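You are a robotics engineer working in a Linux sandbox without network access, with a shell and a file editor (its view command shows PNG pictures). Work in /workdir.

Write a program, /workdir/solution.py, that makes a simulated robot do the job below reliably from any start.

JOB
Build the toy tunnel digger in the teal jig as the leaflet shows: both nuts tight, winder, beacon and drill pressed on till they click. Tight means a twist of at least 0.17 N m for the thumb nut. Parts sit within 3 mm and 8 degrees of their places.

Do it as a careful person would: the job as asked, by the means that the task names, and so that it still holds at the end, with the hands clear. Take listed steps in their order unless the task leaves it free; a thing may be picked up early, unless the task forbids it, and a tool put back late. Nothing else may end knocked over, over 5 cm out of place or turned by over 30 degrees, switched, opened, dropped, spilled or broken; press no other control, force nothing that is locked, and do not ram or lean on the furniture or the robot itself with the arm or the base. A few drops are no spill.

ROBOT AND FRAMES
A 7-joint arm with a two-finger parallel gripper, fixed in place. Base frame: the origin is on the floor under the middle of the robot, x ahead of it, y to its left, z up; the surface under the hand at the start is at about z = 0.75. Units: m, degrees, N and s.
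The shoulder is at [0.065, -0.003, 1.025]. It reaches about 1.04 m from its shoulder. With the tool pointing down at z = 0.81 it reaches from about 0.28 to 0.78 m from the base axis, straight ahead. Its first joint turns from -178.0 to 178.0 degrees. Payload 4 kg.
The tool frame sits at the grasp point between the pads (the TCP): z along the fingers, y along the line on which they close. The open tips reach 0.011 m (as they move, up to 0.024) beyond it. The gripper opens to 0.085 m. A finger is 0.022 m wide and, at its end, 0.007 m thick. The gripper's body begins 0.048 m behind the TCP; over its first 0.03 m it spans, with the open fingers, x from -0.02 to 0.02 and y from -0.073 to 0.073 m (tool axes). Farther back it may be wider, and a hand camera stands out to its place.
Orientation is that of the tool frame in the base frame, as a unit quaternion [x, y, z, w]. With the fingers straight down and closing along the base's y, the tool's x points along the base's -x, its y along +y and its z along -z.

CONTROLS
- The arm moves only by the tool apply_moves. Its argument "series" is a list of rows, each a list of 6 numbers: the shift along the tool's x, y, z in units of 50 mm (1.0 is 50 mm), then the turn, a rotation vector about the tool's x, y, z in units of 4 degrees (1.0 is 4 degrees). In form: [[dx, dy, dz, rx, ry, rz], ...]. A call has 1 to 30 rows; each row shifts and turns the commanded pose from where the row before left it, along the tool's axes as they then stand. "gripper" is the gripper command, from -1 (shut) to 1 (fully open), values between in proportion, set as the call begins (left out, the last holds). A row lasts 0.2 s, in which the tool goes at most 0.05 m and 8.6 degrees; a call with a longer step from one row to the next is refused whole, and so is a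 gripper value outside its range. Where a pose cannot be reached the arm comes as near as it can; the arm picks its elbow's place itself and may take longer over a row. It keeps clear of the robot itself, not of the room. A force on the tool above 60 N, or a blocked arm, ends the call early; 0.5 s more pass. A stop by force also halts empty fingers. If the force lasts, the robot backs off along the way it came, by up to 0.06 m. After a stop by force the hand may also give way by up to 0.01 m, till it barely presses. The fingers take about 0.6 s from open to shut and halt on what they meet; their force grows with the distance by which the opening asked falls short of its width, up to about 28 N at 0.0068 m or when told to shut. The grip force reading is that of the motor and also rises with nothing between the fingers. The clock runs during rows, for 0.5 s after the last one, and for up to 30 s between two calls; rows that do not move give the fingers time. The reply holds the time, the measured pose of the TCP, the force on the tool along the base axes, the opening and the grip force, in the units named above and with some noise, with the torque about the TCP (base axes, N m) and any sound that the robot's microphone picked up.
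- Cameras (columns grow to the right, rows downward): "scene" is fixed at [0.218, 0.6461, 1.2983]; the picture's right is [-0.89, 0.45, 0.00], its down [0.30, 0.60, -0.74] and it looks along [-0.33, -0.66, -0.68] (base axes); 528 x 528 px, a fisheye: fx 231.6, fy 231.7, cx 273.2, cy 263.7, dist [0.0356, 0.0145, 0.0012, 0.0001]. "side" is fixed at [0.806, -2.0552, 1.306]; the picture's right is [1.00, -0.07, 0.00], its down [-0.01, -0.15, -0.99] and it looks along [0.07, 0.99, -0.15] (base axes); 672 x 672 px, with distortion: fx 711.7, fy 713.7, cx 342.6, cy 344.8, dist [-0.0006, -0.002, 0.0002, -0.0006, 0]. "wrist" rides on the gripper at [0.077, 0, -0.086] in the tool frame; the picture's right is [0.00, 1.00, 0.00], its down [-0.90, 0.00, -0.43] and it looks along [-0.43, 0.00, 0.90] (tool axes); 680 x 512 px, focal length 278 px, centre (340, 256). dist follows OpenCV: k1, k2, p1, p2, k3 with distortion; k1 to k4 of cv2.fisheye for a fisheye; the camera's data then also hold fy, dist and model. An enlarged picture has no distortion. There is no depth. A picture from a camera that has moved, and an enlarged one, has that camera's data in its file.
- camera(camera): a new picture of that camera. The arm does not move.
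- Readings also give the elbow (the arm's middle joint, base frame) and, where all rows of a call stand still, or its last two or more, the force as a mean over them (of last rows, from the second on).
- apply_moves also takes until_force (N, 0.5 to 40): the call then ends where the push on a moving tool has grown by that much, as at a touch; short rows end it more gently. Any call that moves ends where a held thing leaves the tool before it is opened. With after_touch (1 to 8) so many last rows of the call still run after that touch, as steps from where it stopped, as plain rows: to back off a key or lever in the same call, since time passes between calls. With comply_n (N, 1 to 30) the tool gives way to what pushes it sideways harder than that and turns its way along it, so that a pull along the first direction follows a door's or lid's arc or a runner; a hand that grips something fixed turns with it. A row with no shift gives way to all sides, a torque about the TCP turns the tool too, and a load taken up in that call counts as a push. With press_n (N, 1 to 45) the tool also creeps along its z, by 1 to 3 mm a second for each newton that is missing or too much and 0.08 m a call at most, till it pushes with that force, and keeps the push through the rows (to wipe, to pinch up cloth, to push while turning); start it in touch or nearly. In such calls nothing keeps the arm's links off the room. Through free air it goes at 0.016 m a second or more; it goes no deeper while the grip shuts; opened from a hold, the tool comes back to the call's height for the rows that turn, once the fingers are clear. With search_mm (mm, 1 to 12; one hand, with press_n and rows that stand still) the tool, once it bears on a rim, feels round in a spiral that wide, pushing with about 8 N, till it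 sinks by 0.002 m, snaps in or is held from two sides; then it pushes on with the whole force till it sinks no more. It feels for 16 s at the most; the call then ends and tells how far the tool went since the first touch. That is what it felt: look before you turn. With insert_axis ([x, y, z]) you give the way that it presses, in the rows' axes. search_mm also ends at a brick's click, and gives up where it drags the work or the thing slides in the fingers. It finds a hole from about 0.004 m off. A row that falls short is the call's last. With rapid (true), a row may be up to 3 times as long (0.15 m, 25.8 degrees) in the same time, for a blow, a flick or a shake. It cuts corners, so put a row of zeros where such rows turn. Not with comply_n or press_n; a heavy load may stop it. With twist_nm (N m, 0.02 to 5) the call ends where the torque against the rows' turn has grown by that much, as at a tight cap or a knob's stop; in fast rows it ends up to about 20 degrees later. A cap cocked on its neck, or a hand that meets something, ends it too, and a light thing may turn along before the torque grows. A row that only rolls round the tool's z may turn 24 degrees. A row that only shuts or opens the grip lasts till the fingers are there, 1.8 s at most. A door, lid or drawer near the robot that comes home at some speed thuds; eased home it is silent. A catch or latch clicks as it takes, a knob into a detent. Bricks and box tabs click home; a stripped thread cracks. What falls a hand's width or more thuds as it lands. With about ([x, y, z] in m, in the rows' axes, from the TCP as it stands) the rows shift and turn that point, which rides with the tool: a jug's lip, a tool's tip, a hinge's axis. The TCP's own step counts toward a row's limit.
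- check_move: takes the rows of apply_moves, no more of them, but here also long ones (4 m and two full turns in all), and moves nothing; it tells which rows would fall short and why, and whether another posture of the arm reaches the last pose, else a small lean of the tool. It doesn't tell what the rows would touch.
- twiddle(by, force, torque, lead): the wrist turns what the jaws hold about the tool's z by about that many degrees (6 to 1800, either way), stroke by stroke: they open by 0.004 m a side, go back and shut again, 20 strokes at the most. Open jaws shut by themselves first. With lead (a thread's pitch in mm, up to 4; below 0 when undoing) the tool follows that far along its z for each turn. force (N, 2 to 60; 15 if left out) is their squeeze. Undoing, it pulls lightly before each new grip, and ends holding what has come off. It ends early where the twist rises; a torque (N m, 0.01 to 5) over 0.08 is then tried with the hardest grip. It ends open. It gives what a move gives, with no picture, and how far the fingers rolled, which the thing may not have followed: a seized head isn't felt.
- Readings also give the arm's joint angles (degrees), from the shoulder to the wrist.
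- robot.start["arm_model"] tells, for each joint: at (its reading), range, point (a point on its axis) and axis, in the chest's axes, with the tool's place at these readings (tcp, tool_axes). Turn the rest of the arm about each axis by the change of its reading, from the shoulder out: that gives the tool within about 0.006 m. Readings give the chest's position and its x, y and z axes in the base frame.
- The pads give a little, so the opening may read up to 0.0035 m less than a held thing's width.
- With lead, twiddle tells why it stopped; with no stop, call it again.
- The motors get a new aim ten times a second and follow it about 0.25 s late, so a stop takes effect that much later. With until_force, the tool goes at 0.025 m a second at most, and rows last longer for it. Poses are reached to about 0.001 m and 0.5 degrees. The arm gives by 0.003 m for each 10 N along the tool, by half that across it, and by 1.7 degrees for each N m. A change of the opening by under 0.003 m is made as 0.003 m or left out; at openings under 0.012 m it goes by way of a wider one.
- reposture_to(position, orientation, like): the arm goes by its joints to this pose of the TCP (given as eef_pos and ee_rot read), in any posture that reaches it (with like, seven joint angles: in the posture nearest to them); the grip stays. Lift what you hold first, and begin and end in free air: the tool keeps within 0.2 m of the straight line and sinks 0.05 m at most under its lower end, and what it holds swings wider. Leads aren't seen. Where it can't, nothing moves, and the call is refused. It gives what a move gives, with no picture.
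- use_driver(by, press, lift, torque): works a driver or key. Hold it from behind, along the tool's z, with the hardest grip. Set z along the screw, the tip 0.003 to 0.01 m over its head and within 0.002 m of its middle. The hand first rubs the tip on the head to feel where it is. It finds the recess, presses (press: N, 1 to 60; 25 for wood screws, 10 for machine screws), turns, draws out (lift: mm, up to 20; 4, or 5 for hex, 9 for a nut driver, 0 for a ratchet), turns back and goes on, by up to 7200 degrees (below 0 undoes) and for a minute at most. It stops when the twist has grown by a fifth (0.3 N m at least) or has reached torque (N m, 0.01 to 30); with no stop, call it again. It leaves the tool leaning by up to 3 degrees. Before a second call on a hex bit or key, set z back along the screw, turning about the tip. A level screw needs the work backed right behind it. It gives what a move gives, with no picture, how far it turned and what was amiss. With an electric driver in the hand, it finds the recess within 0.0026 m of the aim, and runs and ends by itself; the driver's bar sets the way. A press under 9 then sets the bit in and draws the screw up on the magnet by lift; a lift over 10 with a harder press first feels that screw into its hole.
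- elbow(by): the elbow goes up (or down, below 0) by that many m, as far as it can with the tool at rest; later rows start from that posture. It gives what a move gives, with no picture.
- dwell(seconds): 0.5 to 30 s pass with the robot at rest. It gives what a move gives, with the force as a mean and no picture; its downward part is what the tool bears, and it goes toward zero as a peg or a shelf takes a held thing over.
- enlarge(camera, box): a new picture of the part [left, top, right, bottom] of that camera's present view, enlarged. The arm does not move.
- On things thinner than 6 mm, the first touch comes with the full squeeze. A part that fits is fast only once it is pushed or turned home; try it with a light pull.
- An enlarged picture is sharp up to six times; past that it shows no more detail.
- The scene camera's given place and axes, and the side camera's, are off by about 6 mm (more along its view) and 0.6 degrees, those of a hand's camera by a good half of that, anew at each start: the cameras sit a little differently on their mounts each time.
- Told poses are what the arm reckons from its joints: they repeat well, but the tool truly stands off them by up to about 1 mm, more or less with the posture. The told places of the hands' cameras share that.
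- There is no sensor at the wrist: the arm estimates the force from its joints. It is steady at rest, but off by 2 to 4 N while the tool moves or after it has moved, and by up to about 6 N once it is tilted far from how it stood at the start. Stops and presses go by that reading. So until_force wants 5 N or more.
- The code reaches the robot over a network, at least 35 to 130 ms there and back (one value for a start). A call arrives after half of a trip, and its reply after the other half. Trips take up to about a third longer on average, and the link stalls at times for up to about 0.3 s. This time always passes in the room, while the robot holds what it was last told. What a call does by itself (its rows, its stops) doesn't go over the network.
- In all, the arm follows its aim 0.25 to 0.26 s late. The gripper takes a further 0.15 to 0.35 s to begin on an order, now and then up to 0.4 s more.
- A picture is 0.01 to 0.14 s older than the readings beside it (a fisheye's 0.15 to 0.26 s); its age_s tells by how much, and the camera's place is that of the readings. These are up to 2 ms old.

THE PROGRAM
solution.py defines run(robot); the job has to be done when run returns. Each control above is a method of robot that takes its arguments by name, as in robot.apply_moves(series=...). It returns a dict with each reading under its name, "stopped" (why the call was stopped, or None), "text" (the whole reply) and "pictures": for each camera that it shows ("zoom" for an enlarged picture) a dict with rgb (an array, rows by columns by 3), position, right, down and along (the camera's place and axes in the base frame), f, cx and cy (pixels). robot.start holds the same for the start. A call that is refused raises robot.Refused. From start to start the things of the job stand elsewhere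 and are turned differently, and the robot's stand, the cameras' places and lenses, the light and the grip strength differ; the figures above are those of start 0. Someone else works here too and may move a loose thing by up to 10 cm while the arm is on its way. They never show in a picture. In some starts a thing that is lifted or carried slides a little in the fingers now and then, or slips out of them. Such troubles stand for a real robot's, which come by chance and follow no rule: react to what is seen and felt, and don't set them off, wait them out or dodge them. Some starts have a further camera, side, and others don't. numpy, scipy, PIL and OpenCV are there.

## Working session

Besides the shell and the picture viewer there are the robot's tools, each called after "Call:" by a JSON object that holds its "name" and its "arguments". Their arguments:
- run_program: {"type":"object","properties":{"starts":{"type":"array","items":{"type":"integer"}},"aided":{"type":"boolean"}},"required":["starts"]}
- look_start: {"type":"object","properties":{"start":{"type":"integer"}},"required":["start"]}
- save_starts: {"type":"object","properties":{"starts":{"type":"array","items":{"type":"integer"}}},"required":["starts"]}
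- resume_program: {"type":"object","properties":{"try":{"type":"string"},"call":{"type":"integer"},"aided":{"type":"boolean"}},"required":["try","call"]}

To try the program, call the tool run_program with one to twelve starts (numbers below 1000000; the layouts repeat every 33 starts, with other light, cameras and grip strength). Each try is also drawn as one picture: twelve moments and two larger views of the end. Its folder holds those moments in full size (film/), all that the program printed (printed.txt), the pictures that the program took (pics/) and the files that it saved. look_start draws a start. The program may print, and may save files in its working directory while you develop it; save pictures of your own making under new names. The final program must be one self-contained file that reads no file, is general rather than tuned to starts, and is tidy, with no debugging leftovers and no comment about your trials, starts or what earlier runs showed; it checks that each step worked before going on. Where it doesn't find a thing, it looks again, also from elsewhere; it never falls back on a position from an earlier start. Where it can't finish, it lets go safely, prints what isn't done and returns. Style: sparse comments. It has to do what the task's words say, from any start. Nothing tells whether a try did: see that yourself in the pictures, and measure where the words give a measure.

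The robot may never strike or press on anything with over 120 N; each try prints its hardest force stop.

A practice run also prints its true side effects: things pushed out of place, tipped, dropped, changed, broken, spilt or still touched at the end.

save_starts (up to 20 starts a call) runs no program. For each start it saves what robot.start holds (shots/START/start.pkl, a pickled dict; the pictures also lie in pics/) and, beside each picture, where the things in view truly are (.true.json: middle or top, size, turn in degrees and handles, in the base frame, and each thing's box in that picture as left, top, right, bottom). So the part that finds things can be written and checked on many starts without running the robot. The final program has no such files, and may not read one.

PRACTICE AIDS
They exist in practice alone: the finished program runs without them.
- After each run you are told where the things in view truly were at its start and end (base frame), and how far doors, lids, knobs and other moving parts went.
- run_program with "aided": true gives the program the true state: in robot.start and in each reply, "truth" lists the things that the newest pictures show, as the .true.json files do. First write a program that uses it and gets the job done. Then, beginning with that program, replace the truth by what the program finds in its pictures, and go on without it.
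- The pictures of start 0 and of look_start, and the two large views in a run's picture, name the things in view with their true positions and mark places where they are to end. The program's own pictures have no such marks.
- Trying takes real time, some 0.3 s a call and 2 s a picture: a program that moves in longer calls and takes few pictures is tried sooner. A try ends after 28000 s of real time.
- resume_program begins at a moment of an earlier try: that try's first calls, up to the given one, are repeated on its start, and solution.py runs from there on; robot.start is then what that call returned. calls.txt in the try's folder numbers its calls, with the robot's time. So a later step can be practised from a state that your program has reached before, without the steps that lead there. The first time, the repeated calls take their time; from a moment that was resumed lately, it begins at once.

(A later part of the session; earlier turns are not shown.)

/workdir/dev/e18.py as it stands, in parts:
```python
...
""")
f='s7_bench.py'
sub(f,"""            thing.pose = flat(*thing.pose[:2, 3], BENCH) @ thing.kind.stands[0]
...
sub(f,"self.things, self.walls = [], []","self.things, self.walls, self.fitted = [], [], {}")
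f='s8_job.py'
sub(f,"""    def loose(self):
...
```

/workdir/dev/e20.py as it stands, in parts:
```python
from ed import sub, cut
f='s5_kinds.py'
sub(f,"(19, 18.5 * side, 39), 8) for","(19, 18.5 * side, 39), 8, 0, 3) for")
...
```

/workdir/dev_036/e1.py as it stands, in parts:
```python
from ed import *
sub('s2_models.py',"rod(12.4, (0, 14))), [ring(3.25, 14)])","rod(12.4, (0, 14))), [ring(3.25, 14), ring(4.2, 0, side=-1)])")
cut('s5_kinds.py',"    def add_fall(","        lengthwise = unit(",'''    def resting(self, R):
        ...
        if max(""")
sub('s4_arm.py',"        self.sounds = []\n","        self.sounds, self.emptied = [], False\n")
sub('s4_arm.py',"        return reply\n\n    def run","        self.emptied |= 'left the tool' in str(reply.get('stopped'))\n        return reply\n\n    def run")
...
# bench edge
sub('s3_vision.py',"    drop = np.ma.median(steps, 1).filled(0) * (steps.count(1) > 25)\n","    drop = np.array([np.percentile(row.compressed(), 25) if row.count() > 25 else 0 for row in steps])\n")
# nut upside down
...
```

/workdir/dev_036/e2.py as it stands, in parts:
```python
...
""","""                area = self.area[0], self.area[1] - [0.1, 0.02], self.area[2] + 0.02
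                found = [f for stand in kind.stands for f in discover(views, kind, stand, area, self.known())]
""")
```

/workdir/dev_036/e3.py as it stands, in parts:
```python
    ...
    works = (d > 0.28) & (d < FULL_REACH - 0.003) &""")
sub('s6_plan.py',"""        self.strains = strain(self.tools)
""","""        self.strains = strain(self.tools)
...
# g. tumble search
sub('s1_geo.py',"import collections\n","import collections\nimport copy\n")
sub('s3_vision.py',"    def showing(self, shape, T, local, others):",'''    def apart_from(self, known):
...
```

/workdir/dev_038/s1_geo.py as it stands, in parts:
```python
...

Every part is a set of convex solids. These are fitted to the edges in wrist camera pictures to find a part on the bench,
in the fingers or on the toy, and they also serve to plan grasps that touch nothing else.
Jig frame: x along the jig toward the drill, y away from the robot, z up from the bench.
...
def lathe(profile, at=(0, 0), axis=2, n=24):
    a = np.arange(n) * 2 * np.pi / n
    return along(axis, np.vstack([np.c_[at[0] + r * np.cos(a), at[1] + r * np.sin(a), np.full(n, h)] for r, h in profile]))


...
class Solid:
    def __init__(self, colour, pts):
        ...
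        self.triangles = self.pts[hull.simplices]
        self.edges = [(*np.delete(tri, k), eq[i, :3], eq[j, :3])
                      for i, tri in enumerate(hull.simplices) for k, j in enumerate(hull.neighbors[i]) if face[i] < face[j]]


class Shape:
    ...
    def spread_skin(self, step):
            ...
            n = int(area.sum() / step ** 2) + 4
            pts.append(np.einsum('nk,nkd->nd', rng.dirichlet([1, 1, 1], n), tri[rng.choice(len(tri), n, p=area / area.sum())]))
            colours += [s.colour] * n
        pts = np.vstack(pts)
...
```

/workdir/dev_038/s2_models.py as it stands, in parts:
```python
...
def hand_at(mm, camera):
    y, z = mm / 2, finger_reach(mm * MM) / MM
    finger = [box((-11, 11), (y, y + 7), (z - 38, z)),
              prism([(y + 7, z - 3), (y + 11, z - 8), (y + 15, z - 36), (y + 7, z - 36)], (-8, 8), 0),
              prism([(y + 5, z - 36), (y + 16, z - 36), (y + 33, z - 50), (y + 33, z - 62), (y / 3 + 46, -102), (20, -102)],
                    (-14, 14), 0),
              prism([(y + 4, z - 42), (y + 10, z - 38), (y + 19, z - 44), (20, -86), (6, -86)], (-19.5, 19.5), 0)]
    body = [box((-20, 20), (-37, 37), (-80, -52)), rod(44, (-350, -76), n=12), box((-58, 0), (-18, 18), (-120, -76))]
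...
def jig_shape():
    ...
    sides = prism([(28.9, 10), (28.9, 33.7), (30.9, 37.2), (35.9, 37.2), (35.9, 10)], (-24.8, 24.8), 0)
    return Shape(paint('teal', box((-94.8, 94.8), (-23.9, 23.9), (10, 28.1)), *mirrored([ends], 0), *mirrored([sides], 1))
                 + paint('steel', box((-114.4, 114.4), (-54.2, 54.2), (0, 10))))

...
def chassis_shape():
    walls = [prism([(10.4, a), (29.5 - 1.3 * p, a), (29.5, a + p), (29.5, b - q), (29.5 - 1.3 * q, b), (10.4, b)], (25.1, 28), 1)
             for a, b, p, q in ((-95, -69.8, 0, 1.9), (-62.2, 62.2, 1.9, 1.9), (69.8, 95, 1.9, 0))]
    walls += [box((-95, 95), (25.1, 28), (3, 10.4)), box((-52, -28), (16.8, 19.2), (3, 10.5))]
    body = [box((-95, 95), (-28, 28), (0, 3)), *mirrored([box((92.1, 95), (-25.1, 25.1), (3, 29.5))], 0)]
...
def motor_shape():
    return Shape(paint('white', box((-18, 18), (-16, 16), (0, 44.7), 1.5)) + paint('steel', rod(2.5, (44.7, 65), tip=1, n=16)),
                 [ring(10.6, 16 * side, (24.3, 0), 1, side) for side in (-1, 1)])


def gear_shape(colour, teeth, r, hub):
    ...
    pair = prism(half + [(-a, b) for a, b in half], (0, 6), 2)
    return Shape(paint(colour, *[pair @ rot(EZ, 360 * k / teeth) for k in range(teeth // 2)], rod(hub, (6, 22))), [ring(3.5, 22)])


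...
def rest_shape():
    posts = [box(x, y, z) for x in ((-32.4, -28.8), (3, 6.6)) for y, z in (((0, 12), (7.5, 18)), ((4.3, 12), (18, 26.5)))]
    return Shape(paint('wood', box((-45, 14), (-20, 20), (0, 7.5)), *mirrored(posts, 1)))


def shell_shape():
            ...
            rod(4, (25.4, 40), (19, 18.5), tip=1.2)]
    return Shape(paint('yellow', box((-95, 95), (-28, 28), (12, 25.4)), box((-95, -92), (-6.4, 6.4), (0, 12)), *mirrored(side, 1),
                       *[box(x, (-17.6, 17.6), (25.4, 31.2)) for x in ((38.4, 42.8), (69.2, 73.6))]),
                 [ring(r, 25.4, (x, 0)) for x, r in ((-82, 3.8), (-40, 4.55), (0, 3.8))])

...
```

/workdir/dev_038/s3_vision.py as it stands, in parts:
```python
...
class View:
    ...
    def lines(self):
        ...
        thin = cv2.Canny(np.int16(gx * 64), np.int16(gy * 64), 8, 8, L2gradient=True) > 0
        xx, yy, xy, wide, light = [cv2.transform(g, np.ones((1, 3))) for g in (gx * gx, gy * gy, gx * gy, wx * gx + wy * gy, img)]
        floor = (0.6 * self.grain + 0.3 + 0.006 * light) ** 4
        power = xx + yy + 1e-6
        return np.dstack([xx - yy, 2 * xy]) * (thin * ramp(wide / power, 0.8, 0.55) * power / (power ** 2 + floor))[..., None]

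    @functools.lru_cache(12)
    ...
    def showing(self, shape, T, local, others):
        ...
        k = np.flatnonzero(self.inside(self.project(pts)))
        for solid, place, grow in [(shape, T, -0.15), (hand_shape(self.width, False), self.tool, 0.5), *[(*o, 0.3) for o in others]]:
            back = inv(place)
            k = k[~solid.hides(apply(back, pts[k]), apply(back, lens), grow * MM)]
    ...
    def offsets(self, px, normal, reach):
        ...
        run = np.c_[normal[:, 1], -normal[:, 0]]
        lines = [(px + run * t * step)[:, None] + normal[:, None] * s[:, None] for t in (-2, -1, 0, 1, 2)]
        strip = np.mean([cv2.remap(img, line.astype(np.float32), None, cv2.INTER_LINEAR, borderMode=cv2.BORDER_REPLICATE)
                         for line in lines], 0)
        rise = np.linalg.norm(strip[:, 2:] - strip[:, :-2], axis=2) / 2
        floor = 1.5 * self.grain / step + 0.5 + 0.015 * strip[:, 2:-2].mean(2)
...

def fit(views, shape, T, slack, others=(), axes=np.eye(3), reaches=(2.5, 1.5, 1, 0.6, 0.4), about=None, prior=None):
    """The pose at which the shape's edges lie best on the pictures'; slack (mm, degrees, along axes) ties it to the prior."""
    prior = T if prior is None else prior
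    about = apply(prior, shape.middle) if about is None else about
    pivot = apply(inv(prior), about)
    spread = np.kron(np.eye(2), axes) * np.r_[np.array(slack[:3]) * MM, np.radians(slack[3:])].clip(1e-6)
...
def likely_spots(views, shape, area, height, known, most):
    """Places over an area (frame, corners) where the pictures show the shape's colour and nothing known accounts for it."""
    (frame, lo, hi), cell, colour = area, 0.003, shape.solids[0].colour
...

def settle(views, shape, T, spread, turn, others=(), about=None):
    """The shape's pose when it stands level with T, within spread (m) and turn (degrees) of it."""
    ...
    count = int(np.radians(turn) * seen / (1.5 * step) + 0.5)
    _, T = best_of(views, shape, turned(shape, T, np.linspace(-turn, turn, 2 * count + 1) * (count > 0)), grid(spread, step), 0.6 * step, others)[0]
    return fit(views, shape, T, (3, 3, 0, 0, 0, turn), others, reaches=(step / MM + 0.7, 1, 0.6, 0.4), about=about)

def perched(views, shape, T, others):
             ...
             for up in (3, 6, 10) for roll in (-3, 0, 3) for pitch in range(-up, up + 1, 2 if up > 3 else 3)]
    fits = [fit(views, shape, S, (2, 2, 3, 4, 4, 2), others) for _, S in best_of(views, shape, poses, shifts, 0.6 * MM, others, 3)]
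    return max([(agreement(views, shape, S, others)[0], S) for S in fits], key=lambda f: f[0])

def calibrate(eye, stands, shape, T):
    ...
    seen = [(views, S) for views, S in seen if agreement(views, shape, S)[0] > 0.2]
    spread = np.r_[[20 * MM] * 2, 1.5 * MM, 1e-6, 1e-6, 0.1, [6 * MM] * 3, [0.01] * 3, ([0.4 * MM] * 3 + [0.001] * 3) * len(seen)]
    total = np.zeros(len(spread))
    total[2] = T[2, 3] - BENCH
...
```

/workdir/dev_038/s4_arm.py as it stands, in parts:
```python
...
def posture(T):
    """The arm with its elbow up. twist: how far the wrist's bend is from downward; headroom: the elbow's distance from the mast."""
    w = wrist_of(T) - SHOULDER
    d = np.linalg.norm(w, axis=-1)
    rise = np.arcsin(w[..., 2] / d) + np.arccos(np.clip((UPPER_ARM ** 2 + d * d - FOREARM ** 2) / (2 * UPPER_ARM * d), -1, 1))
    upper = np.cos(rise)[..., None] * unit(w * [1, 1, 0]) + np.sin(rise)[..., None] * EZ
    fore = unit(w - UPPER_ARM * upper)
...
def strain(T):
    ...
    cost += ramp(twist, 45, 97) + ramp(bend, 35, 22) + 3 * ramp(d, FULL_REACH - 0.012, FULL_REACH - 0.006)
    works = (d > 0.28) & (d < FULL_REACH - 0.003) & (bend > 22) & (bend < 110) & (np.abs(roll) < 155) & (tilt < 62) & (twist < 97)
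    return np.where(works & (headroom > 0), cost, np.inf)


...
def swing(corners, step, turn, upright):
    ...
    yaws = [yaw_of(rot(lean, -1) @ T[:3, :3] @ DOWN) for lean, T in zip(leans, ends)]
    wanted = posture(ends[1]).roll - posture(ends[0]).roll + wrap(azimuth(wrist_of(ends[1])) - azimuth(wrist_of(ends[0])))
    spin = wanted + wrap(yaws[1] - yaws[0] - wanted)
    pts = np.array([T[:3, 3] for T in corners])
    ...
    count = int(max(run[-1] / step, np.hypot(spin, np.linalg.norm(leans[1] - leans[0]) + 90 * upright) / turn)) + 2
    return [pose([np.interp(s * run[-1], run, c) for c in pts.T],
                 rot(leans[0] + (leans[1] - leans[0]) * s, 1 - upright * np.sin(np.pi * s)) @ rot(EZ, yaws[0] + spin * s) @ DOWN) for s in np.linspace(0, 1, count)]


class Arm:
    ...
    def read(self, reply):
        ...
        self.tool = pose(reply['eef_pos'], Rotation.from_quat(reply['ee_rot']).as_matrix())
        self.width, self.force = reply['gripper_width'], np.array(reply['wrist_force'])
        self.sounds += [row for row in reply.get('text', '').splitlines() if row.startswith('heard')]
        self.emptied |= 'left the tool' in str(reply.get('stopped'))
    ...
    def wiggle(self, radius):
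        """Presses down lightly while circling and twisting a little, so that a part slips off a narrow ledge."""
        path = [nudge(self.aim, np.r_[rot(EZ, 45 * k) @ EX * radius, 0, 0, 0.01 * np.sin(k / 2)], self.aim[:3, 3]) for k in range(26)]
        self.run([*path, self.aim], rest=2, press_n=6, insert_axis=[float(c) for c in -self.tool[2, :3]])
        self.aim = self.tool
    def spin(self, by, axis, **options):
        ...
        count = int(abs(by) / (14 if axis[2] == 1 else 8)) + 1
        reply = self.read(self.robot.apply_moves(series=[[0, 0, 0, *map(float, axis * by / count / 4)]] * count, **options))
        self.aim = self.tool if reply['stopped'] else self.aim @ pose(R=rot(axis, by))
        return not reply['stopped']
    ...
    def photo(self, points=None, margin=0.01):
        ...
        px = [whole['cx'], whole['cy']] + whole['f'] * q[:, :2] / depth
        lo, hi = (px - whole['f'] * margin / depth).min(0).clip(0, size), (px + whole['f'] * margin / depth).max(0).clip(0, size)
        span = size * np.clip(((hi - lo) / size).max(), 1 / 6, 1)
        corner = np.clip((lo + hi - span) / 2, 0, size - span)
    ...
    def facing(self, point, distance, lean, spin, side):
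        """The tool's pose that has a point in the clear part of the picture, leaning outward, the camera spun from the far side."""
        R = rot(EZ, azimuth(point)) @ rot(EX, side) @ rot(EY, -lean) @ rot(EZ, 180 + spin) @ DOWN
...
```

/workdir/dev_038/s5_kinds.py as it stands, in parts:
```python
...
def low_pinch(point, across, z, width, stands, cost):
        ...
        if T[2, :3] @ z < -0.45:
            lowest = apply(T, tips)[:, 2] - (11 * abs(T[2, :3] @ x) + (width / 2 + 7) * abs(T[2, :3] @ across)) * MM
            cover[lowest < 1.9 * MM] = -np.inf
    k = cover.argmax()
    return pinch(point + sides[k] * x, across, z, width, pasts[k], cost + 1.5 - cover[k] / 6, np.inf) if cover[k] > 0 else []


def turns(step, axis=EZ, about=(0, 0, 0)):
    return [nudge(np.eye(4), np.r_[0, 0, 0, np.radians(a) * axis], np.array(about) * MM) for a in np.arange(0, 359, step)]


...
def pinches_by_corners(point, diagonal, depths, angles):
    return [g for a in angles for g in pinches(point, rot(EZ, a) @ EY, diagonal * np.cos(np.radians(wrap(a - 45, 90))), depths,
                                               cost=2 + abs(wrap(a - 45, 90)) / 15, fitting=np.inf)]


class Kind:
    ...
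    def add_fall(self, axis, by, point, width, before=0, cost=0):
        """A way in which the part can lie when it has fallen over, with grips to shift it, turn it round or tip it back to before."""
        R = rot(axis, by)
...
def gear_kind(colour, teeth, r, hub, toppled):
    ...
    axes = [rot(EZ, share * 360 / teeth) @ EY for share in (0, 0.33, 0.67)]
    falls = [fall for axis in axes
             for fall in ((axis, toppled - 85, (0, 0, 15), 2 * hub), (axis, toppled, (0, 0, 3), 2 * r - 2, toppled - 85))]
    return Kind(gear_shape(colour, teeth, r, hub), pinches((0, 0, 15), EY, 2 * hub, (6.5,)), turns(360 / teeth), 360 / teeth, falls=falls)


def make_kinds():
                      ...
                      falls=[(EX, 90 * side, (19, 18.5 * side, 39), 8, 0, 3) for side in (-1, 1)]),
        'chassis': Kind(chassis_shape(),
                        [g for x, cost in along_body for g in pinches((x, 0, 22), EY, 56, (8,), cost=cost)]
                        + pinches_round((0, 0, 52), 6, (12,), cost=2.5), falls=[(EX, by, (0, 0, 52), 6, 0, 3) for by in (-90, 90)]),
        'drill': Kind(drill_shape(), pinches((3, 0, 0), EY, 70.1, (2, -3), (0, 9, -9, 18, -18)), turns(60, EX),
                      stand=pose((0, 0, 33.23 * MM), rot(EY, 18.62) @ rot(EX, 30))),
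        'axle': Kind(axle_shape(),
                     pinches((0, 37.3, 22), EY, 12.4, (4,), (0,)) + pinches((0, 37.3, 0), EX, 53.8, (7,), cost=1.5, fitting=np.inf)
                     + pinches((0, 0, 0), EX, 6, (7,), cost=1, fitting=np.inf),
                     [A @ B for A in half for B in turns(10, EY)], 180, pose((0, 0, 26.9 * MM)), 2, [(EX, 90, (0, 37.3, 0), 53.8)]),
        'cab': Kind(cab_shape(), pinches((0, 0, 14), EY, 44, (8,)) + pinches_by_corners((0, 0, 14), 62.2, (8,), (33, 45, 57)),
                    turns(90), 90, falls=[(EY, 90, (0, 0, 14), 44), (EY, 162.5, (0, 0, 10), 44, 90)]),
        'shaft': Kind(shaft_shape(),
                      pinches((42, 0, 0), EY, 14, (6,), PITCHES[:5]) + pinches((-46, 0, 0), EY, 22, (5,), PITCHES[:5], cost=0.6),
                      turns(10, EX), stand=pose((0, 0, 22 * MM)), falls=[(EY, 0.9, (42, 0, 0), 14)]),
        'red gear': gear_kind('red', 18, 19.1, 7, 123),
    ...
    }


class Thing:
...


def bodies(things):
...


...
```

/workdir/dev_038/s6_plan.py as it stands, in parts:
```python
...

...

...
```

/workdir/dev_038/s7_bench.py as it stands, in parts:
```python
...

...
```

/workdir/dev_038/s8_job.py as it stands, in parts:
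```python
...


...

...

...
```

```bash
cd /workdir/dev; cat > e21.py <<'E'
from ed import *
f='s1_geo.py'
sub(f,'''Every part is a set of convex solids. These are fitted to the edges in wrist camera pictures to find a part on the bench,
in the fingers or on the toy, and they also serve to plan grasps that touch nothing else.''','''Every part is a set of convex solids. These are fitted to the edges in wrist camera pictures to find a part on the
bench, in the fingers or on the toy, and they also serve to plan grasps that touch nothing else.''')
sub(f,"""    return along(axis, np.vstack([np.c_[at[0] + r * np.cos(a), at[1] + r * np.sin(a), np.full(n, h)] for r, h in profile]))
""","""    circles = [np.c_[at[0] + r * np.cos(a), at[1] + r * np.sin(a), np.full(n, h)] for r, h in profile]
    return along(axis, np.vstack(circles))
""")
sub(f,"""        self.edges = [(*np.delete(tri, k), eq[i, :3], eq[j, :3])
                      for i, tri in enumerate(hull.simplices) for k, j in enumerate(hull.neighbors[i]) if face[i] < face[j]]
""","""        self.edges = [(*np.delete(tri, k), eq[i, :3], eq[j, :3]) for i, tri in enumerate(hull.simplices)
                      for k, j in enumerate(hull.neighbors[i]) if face[i] < face[j]]
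""")
sub(f,"""            pts.append(np.einsum('nk,nkd->nd', rng.dirichlet([1, 1, 1], n), tri[rng.choice(len(tri), n, p=area / area.sum())]))
""","""            weights = rng.dirichlet([1, 1, 1], n)
            pts.append(np.einsum('nk,nkd->nd', weights, tri[rng.choice(len(tri), n, p=area / area.sum())]))
""")
f='s2_models.py'
sub(f,"""    finger = [box((-11, 11), (y, y + 7), (z - 38, z)),
""","""    knuckle = [(y + 5, z - 36), (y + 16, z - 36), (y + 33, z - 50), (y + 33, z - 62), (y / 3 + 46, -102), (20, -102)]
    finger = [box((-11, 11), (y, y + 7), (z - 38, z)),
""")
sub(f,"""              prism([(y + 5, z - 36), (y + 16, z - 36), (y + 33, z - 50), (y + 33, z - 62), (y / 3 + 46, -102), (20, -102)],
                    (-14, 14), 0),
""","""              prism(knuckle, (-14, 14), 0),
""")
sub(f,"""    return Shape(paint('teal', box((-94.8, 94.8), (-23.9, 23.9), (10, 28.1)), *mirrored([ends], 0), *mirrored([sides], 1))
""","""    bed = box((-94.8, 94.8), (-23.9, 23.9), (10, 28.1))
    return Shape(paint('teal', bed, *mirrored([ends], 0), *mirrored([sides], 1))
""")
sub(f,"""    walls = [prism([(10.4, a), (29.5 - 1.3 * p, a), (29.5, a + p), (29.5, b - q), (29.5 - 1.3 * q, b), (10.4, b)], (25.1, 28), 1)
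             for a, b, p, q in ((-95, -69.8, 0, 1.9), (-62.2, 62.2, 1.9, 1.9), (69.8, 95, 1.9, 0))]
""","""    outlines = [[(10.4, a), (29.5 - 1.3 * p, a), (29.5, a + p), (29.5, b - q), (29.5 - 1.3 * q, b), (10.4, b)]
                for a, b, p, q in ((-95, -69.8, 0, 1.9), (-62.2, 62.2, 1.9, 1.9), (69.8, 95, 1.9, 0))]
    walls = [prism(outline, (25.1, 28), 1) for outline in outlines]
""")
sub(f,"""    return Shape(paint('white', box((-18, 18), (-16, 16), (0, 44.7), 1.5)) + paint('steel', rod(2.5, (44.7, 65), tip=1, n=16)),
""","""    return Shape(paint('white', box((-18, 18), (-16, 16), (0, 44.7), 1.5))
                 + paint('steel', rod(2.5, (44.7, 65), tip=1, n=16)),
""")
sub(f,"""    return Shape(paint(colour, *[pair @ rot(EZ, 360 * k / teeth) for k in range(teeth // 2)], rod(hub, (6, 22))), [ring(3.5, 22)])
""","""    wheel = [pair @ rot(EZ, 360 * k / teeth) for k in range(teeth // 2)]
    return Shape(paint(colour, *wheel, rod(hub, (6, 22))), [ring(3.5, 22)])
""")
sub(f,"""    posts = [box(x, y, z) for x in ((-32.4, -28.8), (3, 6.6)) for y, z in (((0, 12), (7.5, 18)), ((4.3, 12), (18, 26.5)))]
""","""    posts = [box(x, y, z) for x in ((-32.4, -28.8), (3, 6.6))
             for y, z in (((0, 12), (7.5, 18)), ((4.3, 12), (18, 26.5)))]
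""")
sub(f,"""    return Shape(paint('yellow', box((-95, 95), (-28, 28), (12, 25.4)), box((-95, -92), (-6.4, 6.4), (0, 12)), *mirrored(side, 1),
                       *[box(x, (-17.6, 17.6), (25.4, 31.2)) for x in ((38.4, 42.8), (69.2, 73.6))]),
""","""    body = [box((-95, 95), (-28, 28), (12, 25.4)), box((-95, -92), (-6.4, 6.4), (0, 12))]
    rims = [box(x, (-17.6, 17.6), (25.4, 31.2)) for x in ((38.4, 42.8), (69.2, 73.6))]
    return Shape(paint('yellow', *body, *mirrored(side, 1), *rims),
""")
f='s3_vision.py'
sub(f,"""        xx, yy, xy, wide, light = [cv2.transform(g, np.ones((1, 3))) for g in (gx * gx, gy * gy, gx * gy, wx * gx + wy * gy, img)]
""","""        terms = gx * gx, gy * gy, gx * gy, wx * gx + wy * gy, img
        xx, yy, xy, wide, light = [cv2.transform(term, np.ones((1, 3))) for term in terms]
""")
sub(f,"""        return np.dstack([xx - yy, 2 * xy]) * (thin * ramp(wide / power, 0.8, 0.55) * power / (power ** 2 + floor))[..., None]
""","""        weight = thin * ramp(wide / power, 0.8, 0.55) * power / (power ** 2 + floor)
        return np.dstack([xx - yy, 2 * xy]) * weight[..., None]
""")
sub(f,"""        for solid, place, grow in [(shape, T, -0.15), (hand_shape(self.width, False), self.tool, 0.5), *[(*o, 0.3) for o in others]]:
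""","""        hand = hand_shape(self.width, False), self.tool, 0.5
        for solid, place, grow in [(shape, T, -0.15), hand, *[(*other, 0.3) for other in others]]:
""")
sub(f,"""        lines = [(px + run * t * step)[:, None] + normal[:, None] * s[:, None] for t in (-2, -1, 0, 1, 2)]
        strip = np.mean([cv2.remap(img, line.astype(np.float32), None, cv2.INTER_LINEAR, borderMode=cv2.BORDER_REPLICATE)
                         for line in lines], 0)
""","""        cuts = [np.float32((px + run * t * step)[:, None] + normal[:, None] * s[:, None]) for t in (-2, -1, 0, 1, 2)]
        strip = np.mean([cv2.remap(img, c, None, cv2.INTER_LINEAR, borderMode=cv2.BORDER_REPLICATE) for c in cuts], 0)
""")
sub(f,'''    """The pose at which the shape's edges lie best on the pictures'; slack (mm, degrees, along axes) ties it to the prior."""
    prior = T if prior is None else prior
    about = apply(prior, shape.middle) if about is None else about
''','''    """The pose that lays the shape's edges best on the pictures'; slack (mm, degrees, along axes) ties it to T."""
    prior, about = T, apply(T, shape.middle) if about is None else about
''')
sub(f,"about=None, prior=None):","about=None):")
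sub(f,'''"""Places over an area (frame, corners) where the pictures show the shape's colour and nothing known accounts for it."""''','''"""Places over an area (frame, corners) that show the shape's colour although nothing known is there."""''')
sub(f,"""    _, T = best_of(views, shape, turned(shape, T, np.linspace(-turn, turn, 2 * count + 1) * (count > 0)), grid(spread, step), 0.6 * step, others)[0]
""","""    poses = turned(shape, T, np.linspace(-turn, turn, 2 * count + 1) * (count > 0))
    _, T = best_of(views, shape, poses, grid(spread, step), 0.6 * step, others)[0]
""")
sub(f,"""    fits = [fit(views, shape, S, (2, 2, 3, 4, 4, 2), others) for _, S in best_of(views, shape, poses, shifts, 0.6 * MM, others, 3)]
""","""    rough = best_of(views, shape, poses, shifts, 0.6 * MM, others, 3)
    fits = [fit(views, shape, S, (2, 2, 3, 4, 4, 2), others) for _, S in rough]
""")
sub(f,"""    spread = np.r_[[20 * MM] * 2, 1.5 * MM, 1e-6, 1e-6, 0.1, [6 * MM] * 3, [0.01] * 3, ([0.4 * MM] * 3 + [0.001] * 3) * len(seen)]
""","""    of_shape, of_mount = [20 * MM, 20 * MM, 1.5 * MM, 1e-6, 1e-6, 0.1], [6 * MM] * 3 + [0.01] * 3
    of_posture = [0.4 * MM] * 3 + [0.001] * 3
    spread = np.array(of_shape + of_mount + of_posture * len(seen))
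""")
f='s4_arm.py'
sub(f,'''    """The arm with its elbow up. twist: how far the wrist's bend is from downward; headroom: the elbow's distance from the mast."""''','''    """The arm with its elbow up. twist: how far from downward the wrist bends; headroom: from elbow to mast."""''')
sub(f,"""    rise = np.arcsin(w[..., 2] / d) + np.arccos(np.clip((UPPER_ARM ** 2 + d * d - FOREARM ** 2) / (2 * UPPER_ARM * d), -1, 1))
""","""    cosine = (UPPER_ARM ** 2 + d * d - FOREARM ** 2) / (2 * UPPER_ARM * d)
    rise = np.arcsin(w[..., 2] / d) + np.arccos(np.clip(cosine, -1, 1))
""")
sub(f,"""    works = (d > 0.28) & (d < FULL_REACH - 0.003) & (bend > 22) & (bend < 110) & (np.abs(roll) < 155) & (tilt < 62) & (twist < 97)
    return np.where(works & (headroom > 0), cost, np.inf)
""","""    arm_works = (d > 0.28) & (d < FULL_REACH - 0.003) & (headroom > 0)
    wrist_works = (bend > 22) & (bend < 110) & (np.abs(roll) < 155) & (tilt < 62) & (twist < 97)
    return np.where(arm_works & wrist_works, cost, np.inf)
""")
sub(f,"""    wanted = posture(ends[1]).roll - posture(ends[0]).roll + wrap(azimuth(wrist_of(ends[1])) - azimuth(wrist_of(ends[0])))
""","""    sweep = wrap(azimuth(wrist_of(ends[1])) - azimuth(wrist_of(ends[0])))
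    wanted = posture(ends[1]).roll - posture(ends[0]).roll + sweep
""")
sub(f,"""    return [pose([np.interp(s * run[-1], run, c) for c in pts.T],
                 rot(leans[0] + (leans[1] - leans[0]) * s, 1 - upright * np.sin(np.pi * s)) @ rot(EZ, yaws[0] + spin * s) @ DOWN) for s in np.linspace(0, 1, count)]
""","""    path = []
    for s in np.linspace(0, 1, count):
        lean = rot(leans[0] + (leans[1] - leans[0]) * s, 1 - upright * np.sin(np.pi * s))
        path.append(pose([np.interp(s * run[-1], run, c) for c in pts.T], lean @ rot(EZ, yaws[0] + spin * s) @ DOWN))
    return path
""")
sub(f,"""        path = [nudge(self.aim, np.r_[rot(EZ, 45 * k) @ EX * radius, 0, 0, 0.01 * np.sin(k / 2)], self.aim[:3, 3]) for k in range(26)]
""","""        steps = [np.r_[rot(EZ, 45 * k) @ EX * radius, 0, 0, 0.01 * np.sin(k / 2)] for k in range(26)]
        path = [nudge(self.aim, step, self.aim[:3, 3]) for step in steps]
""")
sub(f,"""        reply = self.read(self.robot.apply_moves(series=[[0, 0, 0, *map(float, axis * by / count / 4)]] * count, **options))
""","""        rows = [[0, 0, 0, *map(float, axis * by / count / 4)]] * count
        reply = self.read(self.robot.apply_moves(series=rows, **options))
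""")
sub(f,"""        lo, hi = (px - whole['f'] * margin / depth).min(0).clip(0, size), (px + whole['f'] * margin / depth).max(0).clip(0, size)
""","""        border = whole['f'] * margin / depth
        lo, hi = (px - border).min(0).clip(0, size), (px + border).max(0).clip(0, size)
""")
sub(f,'''"""The tool's pose that has a point in the clear part of the picture, leaning outward, the camera spun from the far side."""''','''"""The tool's pose that has a point in the clear part of the picture; at spin 0 the camera is farthest out."""''')
f='s5_kinds.py'
sub(f,"""            lowest = apply(T, tips)[:, 2] - (11 * abs(T[2, :3] @ x) + (width / 2 + 7) * abs(T[2, :3] @ across)) * MM
            cover[lowest < 1.9 * MM] = -np.inf
    k = cover.argmax()
    return pinch(point + sides[k] * x, across, z, width, pasts[k], cost + 1.5 - cover[k] / 6, np.inf) if cover[k] > 0 else []
""","""            lowest = apply(T, tips)[:, 2] - (11 * abs(T[2, :3] @ x) + (width / 2 + 7) * abs(T[2, :3] @ across)) * MM
            cover[lowest < 1.9 * MM] = -np.inf
    k = cover.argmax()
    if cover[k] <= 0:
        return []
    return pinch(point + sides[k] * x, across, z, width, pasts[k], cost + 1.5 - cover[k] / 6, np.inf)
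""")
sub(f,"""    return [nudge(np.eye(4), np.r_[0, 0, 0, np.radians(a) * axis], np.array(about) * MM) for a in np.arange(0, 359, step)]
""","""    return [pose(R=rot(axis, a)) for a in np.arange(0, 359, step)]
""")
sub(f,"def turns(step, axis=EZ, about=(0, 0, 0)):","def turns(step, axis=EZ):")
sub(f,"""    return [g for a in angles for g in pinches(point, rot(EZ, a) @ EY, diagonal * np.cos(np.radians(wrap(a - 45, 90))), depths,
                                               cost=2 + abs(wrap(a - 45, 90)) / 15, fitting=np.inf)]
""","""    grips = []
    for a in angles:
        skew = abs(wrap(a - 45, 90))
        width = diagonal * np.cos(np.radians(skew))
        grips += pinches(point, rot(EZ, a) @ EY, width, depths, cost=2 + skew / 15, fitting=np.inf)
    return grips
""")
sub(f,'''"""A way in which the part can lie when it has fallen over, with grips to shift it, turn it round or tip it back to before."""''','''"""A way in which the part lies when fallen over, with grips to shift it, turn it or tip it back to before."""''')
sub(f,"""    falls = [fall for axis in axes
             for fall in ((axis, toppled - 85, (0, 0, 15), 2 * hub), (axis, toppled, (0, 0, 3), 2 * r - 2, toppled - 85))]
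    return Kind(gear_shape(colour, teeth, r, hub), pinches((0, 0, 15), EY, 2 * hub, (6.5,)), turns(360 / teeth), 360 / teeth, falls=falls)
""","""    falls = [fall for axis in axes for fall in ((axis, toppled - 85, (0, 0, 15), 2 * hub),
                                                (axis, toppled, (0, 0, 3), 2 * r - 2, toppled - 85))]
    return Kind(gear_shape(colour, teeth, r, hub), pinches((0, 0, 15), EY, 2 * hub, (6.5,)),
                turns(360 / teeth), 360 / teeth, falls=falls)
""")
cut(f,"        'chassis': Kind(","    }\n","""        'chassis': Kind(chassis_shape(),
                        [g for x, cost in along_body for g in pinches((x, 0, 22), EY, 56, (8,), cost=cost)]
                        + pinches_round((0, 0, 52), 6, (12,), cost=2.5),
                        falls=[(EX, by, (0, 0, 52), 6, 0, 3) for by in (-90, 90)]),
        'drill': Kind(drill_shape(), pinches((3, 0, 0), EY, 70.1, (2, -3), (0, 9, -9, 18, -18)), turns(60, EX),
                      stand=pose((0, 0, 33.23 * MM), rot(EY, 18.62) @ rot(EX, 30))),
        'axle': Kind(axle_shape(),
                     pinches((0, 37.3, 22), EY, 12.4, (4,), (0,))
                     + pinches((0, 37.3, 0), EX, 53.8, (7,), cost=1.5, fitting=np.inf)
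                     + pinches((0, 0, 0), EX, 6, (7,), cost=1, fitting=np.inf),
                     [A @ B for A in half for B in turns(10, EY)], 180, stand=pose((0, 0, 26.9 * MM)), count=2,
                     falls=[(EX, 90, (0, 37.3, 0), 53.8)]),
        'cab': Kind(cab_shape(),
                    pinches((0, 0, 14), EY, 44, (8,)) + pinches_by_corners((0, 0, 14), 62.2, (8,), (33, 45, 57)),
                    turns(90), 90, falls=[(EY, 90, (0, 0, 14), 44), (EY, 162.5, (0, 0, 10), 44, 90)]),
        'shaft': Kind(shaft_shape(),
                      pinches((42, 0, 0), EY, 14, (6,), PITCHES[:5])
                      + pinches((-46, 0, 0), EY, 22, (5,), PITCHES[:5], cost=0.6),
                      turns(10, EX), stand=pose((0, 0, 22 * MM)), falls=[(EY, 0.9, (42, 0, 0), 14)]),
        'red gear': gear_kind('red', 18, 19.1, 7, 123),
        'blue gear': gear_kind('blue', 14, 15.7, 6.2, 115.5),
        'seat': Kind(seat_shape(),
                     pinches((0, 0, 12), EY, 24, (4.5,)) + pinches((0, 0, 12), EX, 24, (4.5,), cost=0.3)
                     + pinches_by_corners((0, 0, 12), 32.7, (4.5,), (30, 45, 60, 120, 135, 150)),
                     falls=[(axis, by, (0, 0, 11), 24) for axis in (EX, EY) for by in (90, -90)]
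                     + [(EY, 138.4, (0, 0, 5), 24, 90)]),
        'nut': Kind(nut_shape(), pinches((0, 0, 10), EY, 24.8, (5,)), spun, 0, count=2,
                    falls=[(EY, 90, (0, 0, 12), 24.8), (EY, 180, (0, 0, 2), 24.8, 90)]),
        'beacon': Kind(beacon_shape(), pinches((0, 0, 9), EY, 18, (6,)), spun, 0, falls=[(EY, 90, (0, 0, 13), 18)]),
        'pipe': Kind(pipe_shape(), pinches((0, 0, 36), EY, 14, (11, 3)), spun, 0, count=2,
                     falls=[(EY, 92, (0, 0, 26), 14)]),
        'motor': Kind(motor_shape(), pinches((0, 0, 38), EY, 32, (6,)) + pinches((0, 0, 38), EX, 36, (6,), cost=0.2),
                      half, 180, falls=[(EY, 90, (0, 0, 26), 32), (EX, 90, (0, 0, 26), 36)]),
        'winder': Kind(winder_shape(), pinches((0, 0, 26), EY, 4.8, (8,)) + pinches((0, 0, 26), EX, 29.8, (7,), cost=1),
                       half, 180, falls=[(EX, 103, (0, 1.5, 27), 29.8)]),
""")
sub(f,'''"""The odds that a part can be at a pose. It may overlap a little with its neighbours, having pushed them as it fell."""''','''"""The odds that a part can be at a pose. It may overlap its neighbours a little, having pushed them as it fell."""''')
sub(f,"""            rough += [(*r, shown, others) for r in best_of(shown[:1], shape, poses, grid(spread, step), 0.7 * step, others, 3)]
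""","""            best = best_of(shown[:1], shape, poses, grid(spread, step), 0.7 * step, others, 3)
            rough += [(score, S, shown, others) for score, S in best]
""")
sub(f,"""        T = fit(shown, shape, T, (5, 5, 0.6, 0, 0, 10 if period else 0), others, reaches=(step / MM / 2 + 0.7, 1.2, 0.8))
""","""        slack = 5, 5, 0.6, 0, 0, 10 if period else 0
        T = fit(shown, shape, T, slack, others, reaches=(step / MM / 2 + 0.7, 1.2, 0.8))
""")
sub(f,"""    return pinpoint(views, shape, kind.period_at(stand), [shifted(stand, p - middle) for p in spots], np.clip(0.8 * shape.radius, 0.014, 0.055), known, 10)
""","""    starts, spread = [shifted(stand, p - middle) for p in spots], np.clip(0.8 * shape.radius, 0.014, 0.055)
    return pinpoint(views, shape, kind.period_at(stand), starts, spread, known, 10)
""")
sub(f,"""        poses = [nudge(T, np.r_[0, 0, 0, np.radians(a)], apply(T, shape.middle)) for a in grid(fine * turn, fine * turn, np.eye(3))]
""","""        angles = np.radians(grid(fine * turn, fine * turn, np.eye(3)))
        poses = [nudge(T, np.r_[0, 0, 0, a], apply(T, shape.middle)) for a in angles]
""")
sub(f,'''"""Searches round a point for a part that lies anyhow on or against other things; returns scored poses, best first."""''','''"""Searches round a point for a part lying anyhow on or against other things; returns scored poses, best first."""''')
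f='s6_plan.py'
sub(f,'''"""A pose of a part and the best way for the hand to hold it there with each grip; exit is the way out of a fitting."""''','''"""A pose of a part and the best way to hold it there with each grip; exit is the way out of a fitting."""''')
sub(f,'''"""The first move in the cheapest chain that takes a part from the first site to the last, by way of any of the others."""''','''"""The first move of the cheapest chain that takes a part from the first site to the last, by way of any others."""''')
sub(f,"""    handy = 2 * np.abs(np.linalg.norm((pts - SHOULDER)[:, :2], axis=1) - 0.52) + 0.5 * np.linalg.norm(pts - near, axis=1)
""","""    reach = np.linalg.norm((pts - SHOULDER)[:, :2], axis=1)
    handy = 2 * np.abs(reach - 0.52) + 0.5 * np.linalg.norm(pts - near, axis=1)
""")
sub(f,"""        outline = np.unique(np.rint(apply(flat(0, 0, 0, yaw) @ centred, kind.shape.probes)[:, :2] / cell).astype(int), axis=0)
""","""        footprint = apply(flat(0, 0, 0, yaw) @ centred, kind.shape.probes)[:, :2]
        outline = np.unique(np.rint(footprint / cell).astype(int), axis=0)
""")
sub(f,"""    best, least = None, np.inf
    for (margin, cost), corners in itertools.product(((0.016, 0), (0.006, 0.2)), ([start, target], [start, *aside, target])):
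""","""    best, least, courses = None, np.inf, ([start, target], [start, *aside, target])
    for (margin, cost), corners in itertools.product(((0.016, 0), (0.006, 0.2)), courses):
""")
f='s7_bench.py'
sub(f,"""        obstacles = [(bulk(shape), T) for shape, T in self.known(self.held)] + self.walls + [self.bench if self.held else self.clutter]
""","""        ground = self.bench if self.held else self.clutter
        obstacles = [(bulk(shape), T) for shape, T in self.known(self.held)] + self.walls + [ground]
""")
sub(f,"""            aside = [shifted(T, -frame[:3, 1] * max(apply(inv(frame), T[:3, 3])[1] + 0.07, 0)) for T in (arm.aim, target)]
""","""            aside = [shifted(T, -frame[:3, 1] * max((inv(frame) @ T)[1, 3] + 0.07, 0)) for T in (arm.aim, target)]
""")
sub(f,"""                found += [(0.88 * s, S) for s, S in polish(views, shape, T, 2 * MM, 12, others, self.bench, (1, 0.5, 0.25))]
""","""                tipped = polish(views, shape, T, 2 * MM, 12, others, self.bench, (1, 0.5, 0.25))
                found += [(0.88 * s, S) for s, S in tipped]
""")
sub(f,'''"""Places (point, spread) where a missing part may be: round its last place, on the toy, then all over the bench."""''','''"""Places (point, spread) where a missing part may be: round its last place, all over the bench, on the toy."""''')
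sub(f,"""            found = sorted([f for stand in kind.stands for f in discover(views, kind, stand, area, self.known())], key=lambda f: -f[0])
""","""            found = [f for stand in kind.stands for f in discover(views, kind, stand, area, self.known())]
            found.sort(key=lambda f: -f[0])
""")
sub(f,'''"""Sites on free parts of the bench for a part: upright, lying as it does now, or halfway back from upside down."""''','''"""Free sites on the bench for a part: upright, lying as it does now, or halfway back from upside down."""''')
sub(f,"""        return [self.site(thing, spot) for S in stands for spot in free_spots(kind, S, self.area, obstacles, T[:3, 3], kind.period_at(S))]
""","""        return [self.site(thing, spot) for S in stands
                for spot in free_spots(kind, S, self.area, obstacles, T[:3, 3], kind.period_at(S))]
""")
sub(f,'''"""A way to take a part to the goal site, or else to a place on the bench from which it can be taken further."""''','''"""A way to take a part to the goal site, or to a place on the bench from which it can be taken further."""''') if False else None
sub(f,'''        """Measures how the held part sits in the fingers: as it was gripped, sunk and swung by its weight, slid or twisted.
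        Tells whether it could be made out."""
        arm, shape, tool = self.arm, self.held.shape, self.arm.tool
''','''        """Measures how the held part sits: as gripped, sunk and swung, slid or twisted. Tells whether that shows."""
        shape, tool = self.held.shape, self.arm.tool
''')
sub(f,"'w', arm.width / MM, 'SLID'","'w', self.arm.width / MM, 'SLID'")
sub(f,"""            score = max(agreement([view], shape, shifted(T, s * MM * ray), others)[0] for s in np.linspace(-2.4, 2.4, 5))
""","""            score = max(agreement([view], shape, shifted(T, k * 1.2 * MM * ray), others)[0] for k in range(-2, 3))
""")
sub(f,"""            turns = itertools.product(range(-21, 22, 3), range(-60, 61, 6), (-8, -4, 0, 4, 8))
            poses = [nudge(expected, np.r_[0, 0, 0, axes @ np.radians(a)], centre) for a in turns]
""","""            twists = itertools.product(range(-21, 22, 3), range(-60, 61, 6), (-8, -4, 0, 4, 8))
            poses = [nudge(expected, np.r_[0, 0, 0, axes @ np.radians(a)], centre) for a in twists]
""")
sub(f,'''"""Where the held part can be put on the bench: in one of its stands if the hand can do that, else as it hangs."""''','''"""Where the held part can be put on the bench: in one of its stands if possible, else as it hangs."""''')
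sub(f,"""                if np.isfinite(strain(T @ self.grip)) and clearance(hand_shape(self.opening), T @ self.grip, obstacles) > 0.5 * MM:
""","""                hand = T @ self.grip
                if np.isfinite(strain(hand)) and clearance(hand_shape(self.opening), hand, obstacles) > 0.5 * MM:
""")
sub(f,"""        arm.feel(shifted(T @ self.grip, 0.008 * EZ), 0.005) and arm.feel(shifted(T @ self.grip, -2 * MM * EZ))
""","""        if arm.feel(shifted(T @ self.grip, 0.008 * EZ), 0.005):
            arm.feel(shifted(T @ self.grip, -2 * MM * EZ))
""")
sub(f,"        score, T = best_of(views, leaflet.shape,","        _, T = best_of(views, leaflet.shape,")
sub(f,"log('leaflet', score, ","log('leaflet', ")
f='s8_job.py'
sub(f,"""UNSECURED = {**dict.fromkeys(('axle', 'motor', 'red gear', 'blue gear', 'shaft'), 'shell'), 'seat': 'cab', 'cab': 'beacon', 'pipe': None}
""","""UNSECURED = {**dict.fromkeys(('axle', 'motor', 'red gear', 'blue gear', 'shaft'), 'shell'),
             'seat': 'cab', 'cab': 'beacon', 'pipe': None}
""")
sub(f,'''"""A picture of a part on or over the toy. It also tells where the toy now stands, for that has play in the jig."""''','''"""A picture of a part on or over the toy, and whether it served to locate the toy, which has play."""''')
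sub(f,"""        T = fit([view], support.shape, support.pose, (0.8, 0.8, 0, 0, 0, 0.3), others, about=middle, reaches=(1.5, 1, 0.6, 0.4))
        score, count = agreement([view], support.shape, T, others)
        log('support', support.name, score, count, ""","""        slack = 0.8, 0.8, 0, 0, 0, 0.3
        T = fit([view], support.shape, support.pose, slack, others, about=middle, reaches=(1.5, 1, 0.6, 0.4))
        score, _ = agreement([view], support.shape, T, others)
        log('support', support.name, score, """)
sub(f,"""        via, ledge, end = [shifted(home, height * out) @ self.grip for height in (step.snug + 2 * MM, 9 * MM, -2.5 * MM)]
""","""        via, ledge, end = [shifted(home, h * out) @ self.grip for h in (step.snug + 2 * MM, 9 * MM, -2.5 * MM)]
""")
sub(f,'''        """The tool's first pose and its turn for strokes on a nut: half turns, with the fingers opening across the toy where
        they clear the pegs; at the end of the arm's reach shorter ones, leaning outward."""
        first = max([pose(centre, self.jig.pose[:3, :3] @ rot(EZ, a) @ DOWN) for a in (0, 180)], key=lambda T: posture(T).roll)
        span = 180
''','''        """The tool's first pose and its turn for strokes on a nut: half turns, opening across the toy where the
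        fingers clear the pegs; at the end of the arm's reach shorter ones, leaning outward."""
        across = [pose(centre, self.jig.pose[:3, :3] @ rot(EZ, a) @ DOWN) for a in (0, 180)]
        first, span = max(across, key=lambda T: posture(T).roll), 180
''')
sub(f,"""                first, span = pose(centre, rot(EZ, azimuth(centre) + shorter / 2) @ rot(EY, -lean) @ rot(EZ, 180) @ DOWN), shorter
""","""                R = rot(EZ, azimuth(centre) + shorter / 2) @ rot(EY, -lean) @ rot(EZ, 180) @ DOWN
                first, span = pose(centre, R), shorter
""")
sub(f,"        for count in range(60):","        for _ in range(60):")
sub(f,"log('MISSED NUT', count, ","log('MISSED NUT', ")
sub(f,"log('stroke', count, ","log('stroke', ")
sub(f,'''"""Tightens the new nut, then an earlier one that stopped high, for the shell may have come down under it since."""''','''"""Tightens the new nut, then an earlier one that stopped high: the shell may have sunk under it since."""''')
sub(f,"""        fits = [fit([view], shape, home, (1.5, 1.5, 0.1, 0, 0, turn / 4), others), settle([view], shape, home, 3 * MM, turn, others)]
        (near, count), (far, _) = [agreement([view], shape, T, others) for T in fits]
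""","""        fits = [fit([view], shape, home, (1.5, 1.5, 0.1, 0, 0, turn / 4), others),
                settle([view], shape, home, 3 * MM, turn, others)]
        near, far = [agreement([view], shape, T, others)[0] for T in fits]
""")
sub(f,"log('placed', thing.name, near, far, count, ","log('placed', thing.name, near, far, ")
sub(f,'''"""Makes sure that a part has gone all the way into its place, looking from other sides where one picture leaves doubt."""
        home, corners, seated, raised = shifted(self.home(step), height * EZ), thing.shape.corners, 0, []
''','''"""Makes sure that a part has gone all the way into its place, looking from other sides when in doubt."""
        shape, home, seated, raised = thing.shape, shifted(self.home(step), height * EZ), 0, []

        def offsets(T):
            return apply(T, shape.corners) - apply(thing.pose, shape.corners)
''')
sub(f,"perched([view], thing.shape, thing.pose,","perched([view], shape, thing.pose,")
sub(f,"log('  rival', rival / max(score, 0.01), (apply(T, corners) - apply(thing.pose, corners))[:, 2].max() / MM)","log('  rival', rival / max(score, 0.01), offsets(T)[:, 2].max() / MM)")
sub(f,"and (apply(T, corners) - apply(thing.pose, corners))[:, 2].max() > 2.5 * MM:","and offsets(T)[:, 2].max() > 2.5 * MM:")
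sub(f,"if min(np.abs(apply(home @ S, corners) - apply(thing.pose, corners)).max() for S in thing.kind.alike) > 4.5 * MM:","if min(np.abs(offsets(home @ S)).max() for S in thing.kind.alike) > 4.5 * MM:")
sub(f,"shifted(home, (apply(thing.pose, thing.shape.middle) - apply(home, thing.shape.middle)) * [1, 1, 0])","shifted(home, (apply(thing.pose, shape.middle) - apply(home, shape.middle)) * [1, 1, 0])")
sub(f,'''"""After a mishap at a point, looks at the parts on the toy that it may have unseated; those count as loose again."""''','''"""After a mishap at a point, looks at the fitted parts nearby; any that it unseated count as loose again."""''')
sub(f,"""            if exposed and np.linalg.norm((thing.pose[:3, 3] - point)[:2]) < reach and self.gaze(thing.pose[:3, 3], 0.2, 0):
""","""            place = thing.pose[:3, 3]
            if exposed and np.linalg.norm((place - point)[:2]) < reach and self.gaze(place, 0.2, 0):
""")
sub(f,"""                    mishaps.append((apply(self.arm.tool @ inv(self.grip), self.held.shape.middle), 0.04 + self.held.shape.radius))
""","""                    shape = self.held.shape
                    mishaps.append((apply(self.arm.tool @ inv(self.grip), shape.middle), 0.04 + shape.radius))
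""")
E
grep -n 'prior=' s*.py | grep -v 'def fit'; grep -n 'turns(' s[1-8]*.py | grep about; python e21.py; for f in s[1-8]_*.py; do awk -v f=$f 'length>120 && !/#D$/ {print f":"NR": "length": "$0}' $f; done
```

```text
s5_kinds.py:36:def turns(step, axis=EZ, about=(0, 0, 0)):
```

```bash
cd /workdir/dev; python - <<'E'
from ed import *
cut('s8_job.py','def run(robot):',None,'''def run(robot):
    builder = Builder(robot)
    try:
        builder.build()
    except Exception as reason:
        print(f'Cannot go on: {reason}.')
    builder.stand_clear()
    if builder.remaining():
        print(f'Not fitted: {", ".join(step.name for step in builder.remaining())}.')
    else:
        print('All parts are fitted.')
    if any(height > 2 * MM for height in builder.nut_heights.values()):
        print('A nut is not fully down.')
''')
E
./final.sh /tmp/final.py; wc /tmp/final.py; cat > lint.py <<'E'
import ast,sys,collections,re
src=open(sys.argv[1]).read(); t=ast.parse(src)
words=collections.Counter(re.findall(r'\w+',src))
for n in ast.walk(t):
    if isinstance(n,(ast.FunctionDef,ast.ClassDef)) and words[n.name]<2: print('unused def',n.name)
    if isinstance(n,ast.FunctionDef):
        st={x.id for x in ast.walk(n) if isinstance(x,ast.Name) and isinstance(x.ctx,ast.Store)}|{a.arg for a in n.args.args}
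        ld={x.id for x in ast.walk(n) if isinstance(x,ast.Name) and isinstance(x.ctx,ast.Load)}
        for v in st-ld-{'_','self'}: print('unused var',n.name,v)
for n in t.body:
    if isinstance(n,ast.Assign):
        for x in ast.walk(n):
            if isinstance(x,ast.Name) and isinstance(x.ctx,ast.Store) and words[x.id]<2: print('unused const',x.id)
import builtins
top={x.id for n in t.body for x in ast.walk(n) if isinstance(n,ast.Assign) and isinstance(x,ast.Name)}|{n.name for n in t.body if isinstance(n,(ast.FunctionDef,ast.ClassDef))}|{(a.asname or a.name) for n in t.body if isinstance(n,(ast.Import,ast.ImportFrom)) for a in n.names}|set(dir(builtins))
for top_n in t.body:
  for n in ([top_n] if isinstance(top_n,ast.FunctionDef) else top_n.body if isinstance(top_n,ast.ClassDef) else []):
    if isinstance(n,ast.FunctionDef):
        st={x.id for x in ast.walk(n) if isinstance(x,ast.Name) and isinstance(x.ctx,ast.Store)}|{a.arg for a in ast.walk(n) if isinstance(a,ast.arg)}|{x.name for x in ast.walk(n) if isinstance(x,(ast.FunctionDef,ast.ExceptHandler))}
        for x in ast.walk(n):
            if isinstance(x,ast.Name) and x.id not in st|top: print('undefined',n.name,x.id)
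attrs=collections.Counter((x.attr,type(x.ctx).__name__) for x in ast.walk(t) if isinstance(x,ast.Attribute))
for (a,c) in attrs:
    if c=='Store' and not attrs[(a,'Load')]: print('unused attr',a)
print('long',sum(len(l)>120 for l in src.splitlines()),'comments',sum('#' in l for l in src.splitlines()),'doc',src.count('"""')//2)
E
python lint.py /tmp/final.py; grep -n '#' /tmp/final.py
```

```text
  2058  13190 103048 /tmp/final.py
unused attr force
long 0 comments 17 doc 98
26:# ---------------------------------------------------------------- geometry
84:# ---------------------------------------------------------------- shapes (given in mm)
221:# ---------------------------------------------------------------- the hand, the jig and the parts
360:# ---------------------------------------------------------------- pictures
363:# hue, its tolerance, least saturation
690:# ---------------------------------------------------------------- the arm
919:# ---------------------------------------------------------------- kinds of part and ways to hold them
921:# fitting: what it costs on top to put the part onto the toy with this grip
1167:# ---------------------------------------------------------------- planning
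1237:        # Costs start as hopes; a site is searched for clashes only once the best chain runs through it.
1300:# ---------------------------------------------------------------- seeing and handling things on the bench
1589:            # One picture tells little about depth, so a small error of it must not count against a pose.
1676:# ---------------------------------------------------------------- the job
1707:# Parts that a knock could unseat, each with the part that hides it or stands on it later.
1844:            # If its collar came down on a bearing, the shaft would swing in the fingers unfelt.
1849:        # Feeling round on the cab would drag it off its seat.
2000:            # The shell hides the chassis from now on, and stands on its studs.
```

```bash
cd /workdir/dev; python - <<'E'
from ed import *
sub('s4_arm.py',"        self.width, self.force = reply['gripper_width'], np.array(reply['wrist_force'])\n","        self.width = reply['gripper_width']\n        self.force = np.array(reply['wrist_force'])  #D\n")
E
./final.sh /tmp/final.py; python lint.py /tmp/final.py; ls extra.py 2>&1; ./mk.sh 17; python t39.py | head -2; python t38.py 036_start48
```

```text
long 0 comments 17 doc 98
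ls: cannot access 'extra.py': No such file or directory
   0 11.6 103 0.3s   45 11.7 103 0.2s   90 11.7 103 0.2s   135 11.6 103 0.2s   180 11.6 103 0.2s   225 11.7 103 0.2s   270 10.8 0 0.2s   315 11.8 103 0.2s
   0 11.6 103 0.2s   45 11.7 103 0.2s   90 11.7 103 0.2s   135 11.5 103 0.2s   180 11.5 103 0.2s   225 11.7 103 0.2s   270 11.7 103 0.3s   315 11.9 103 0.2s
036_start48 cha 84/55(14) axl 136/75(12) axl 129/75(23) mot 121/73(13) red 130/113(16) blu 116/80(23) sha 117/81(13) she 132/113(17) nut 134/122(15) nut 132/122(17) win 134/119(20) sea 56/25(15) cab 154/130(12) bea 164/148(18) pip 177/114(16) pip 174/114(25) dri 86/26(10)
```

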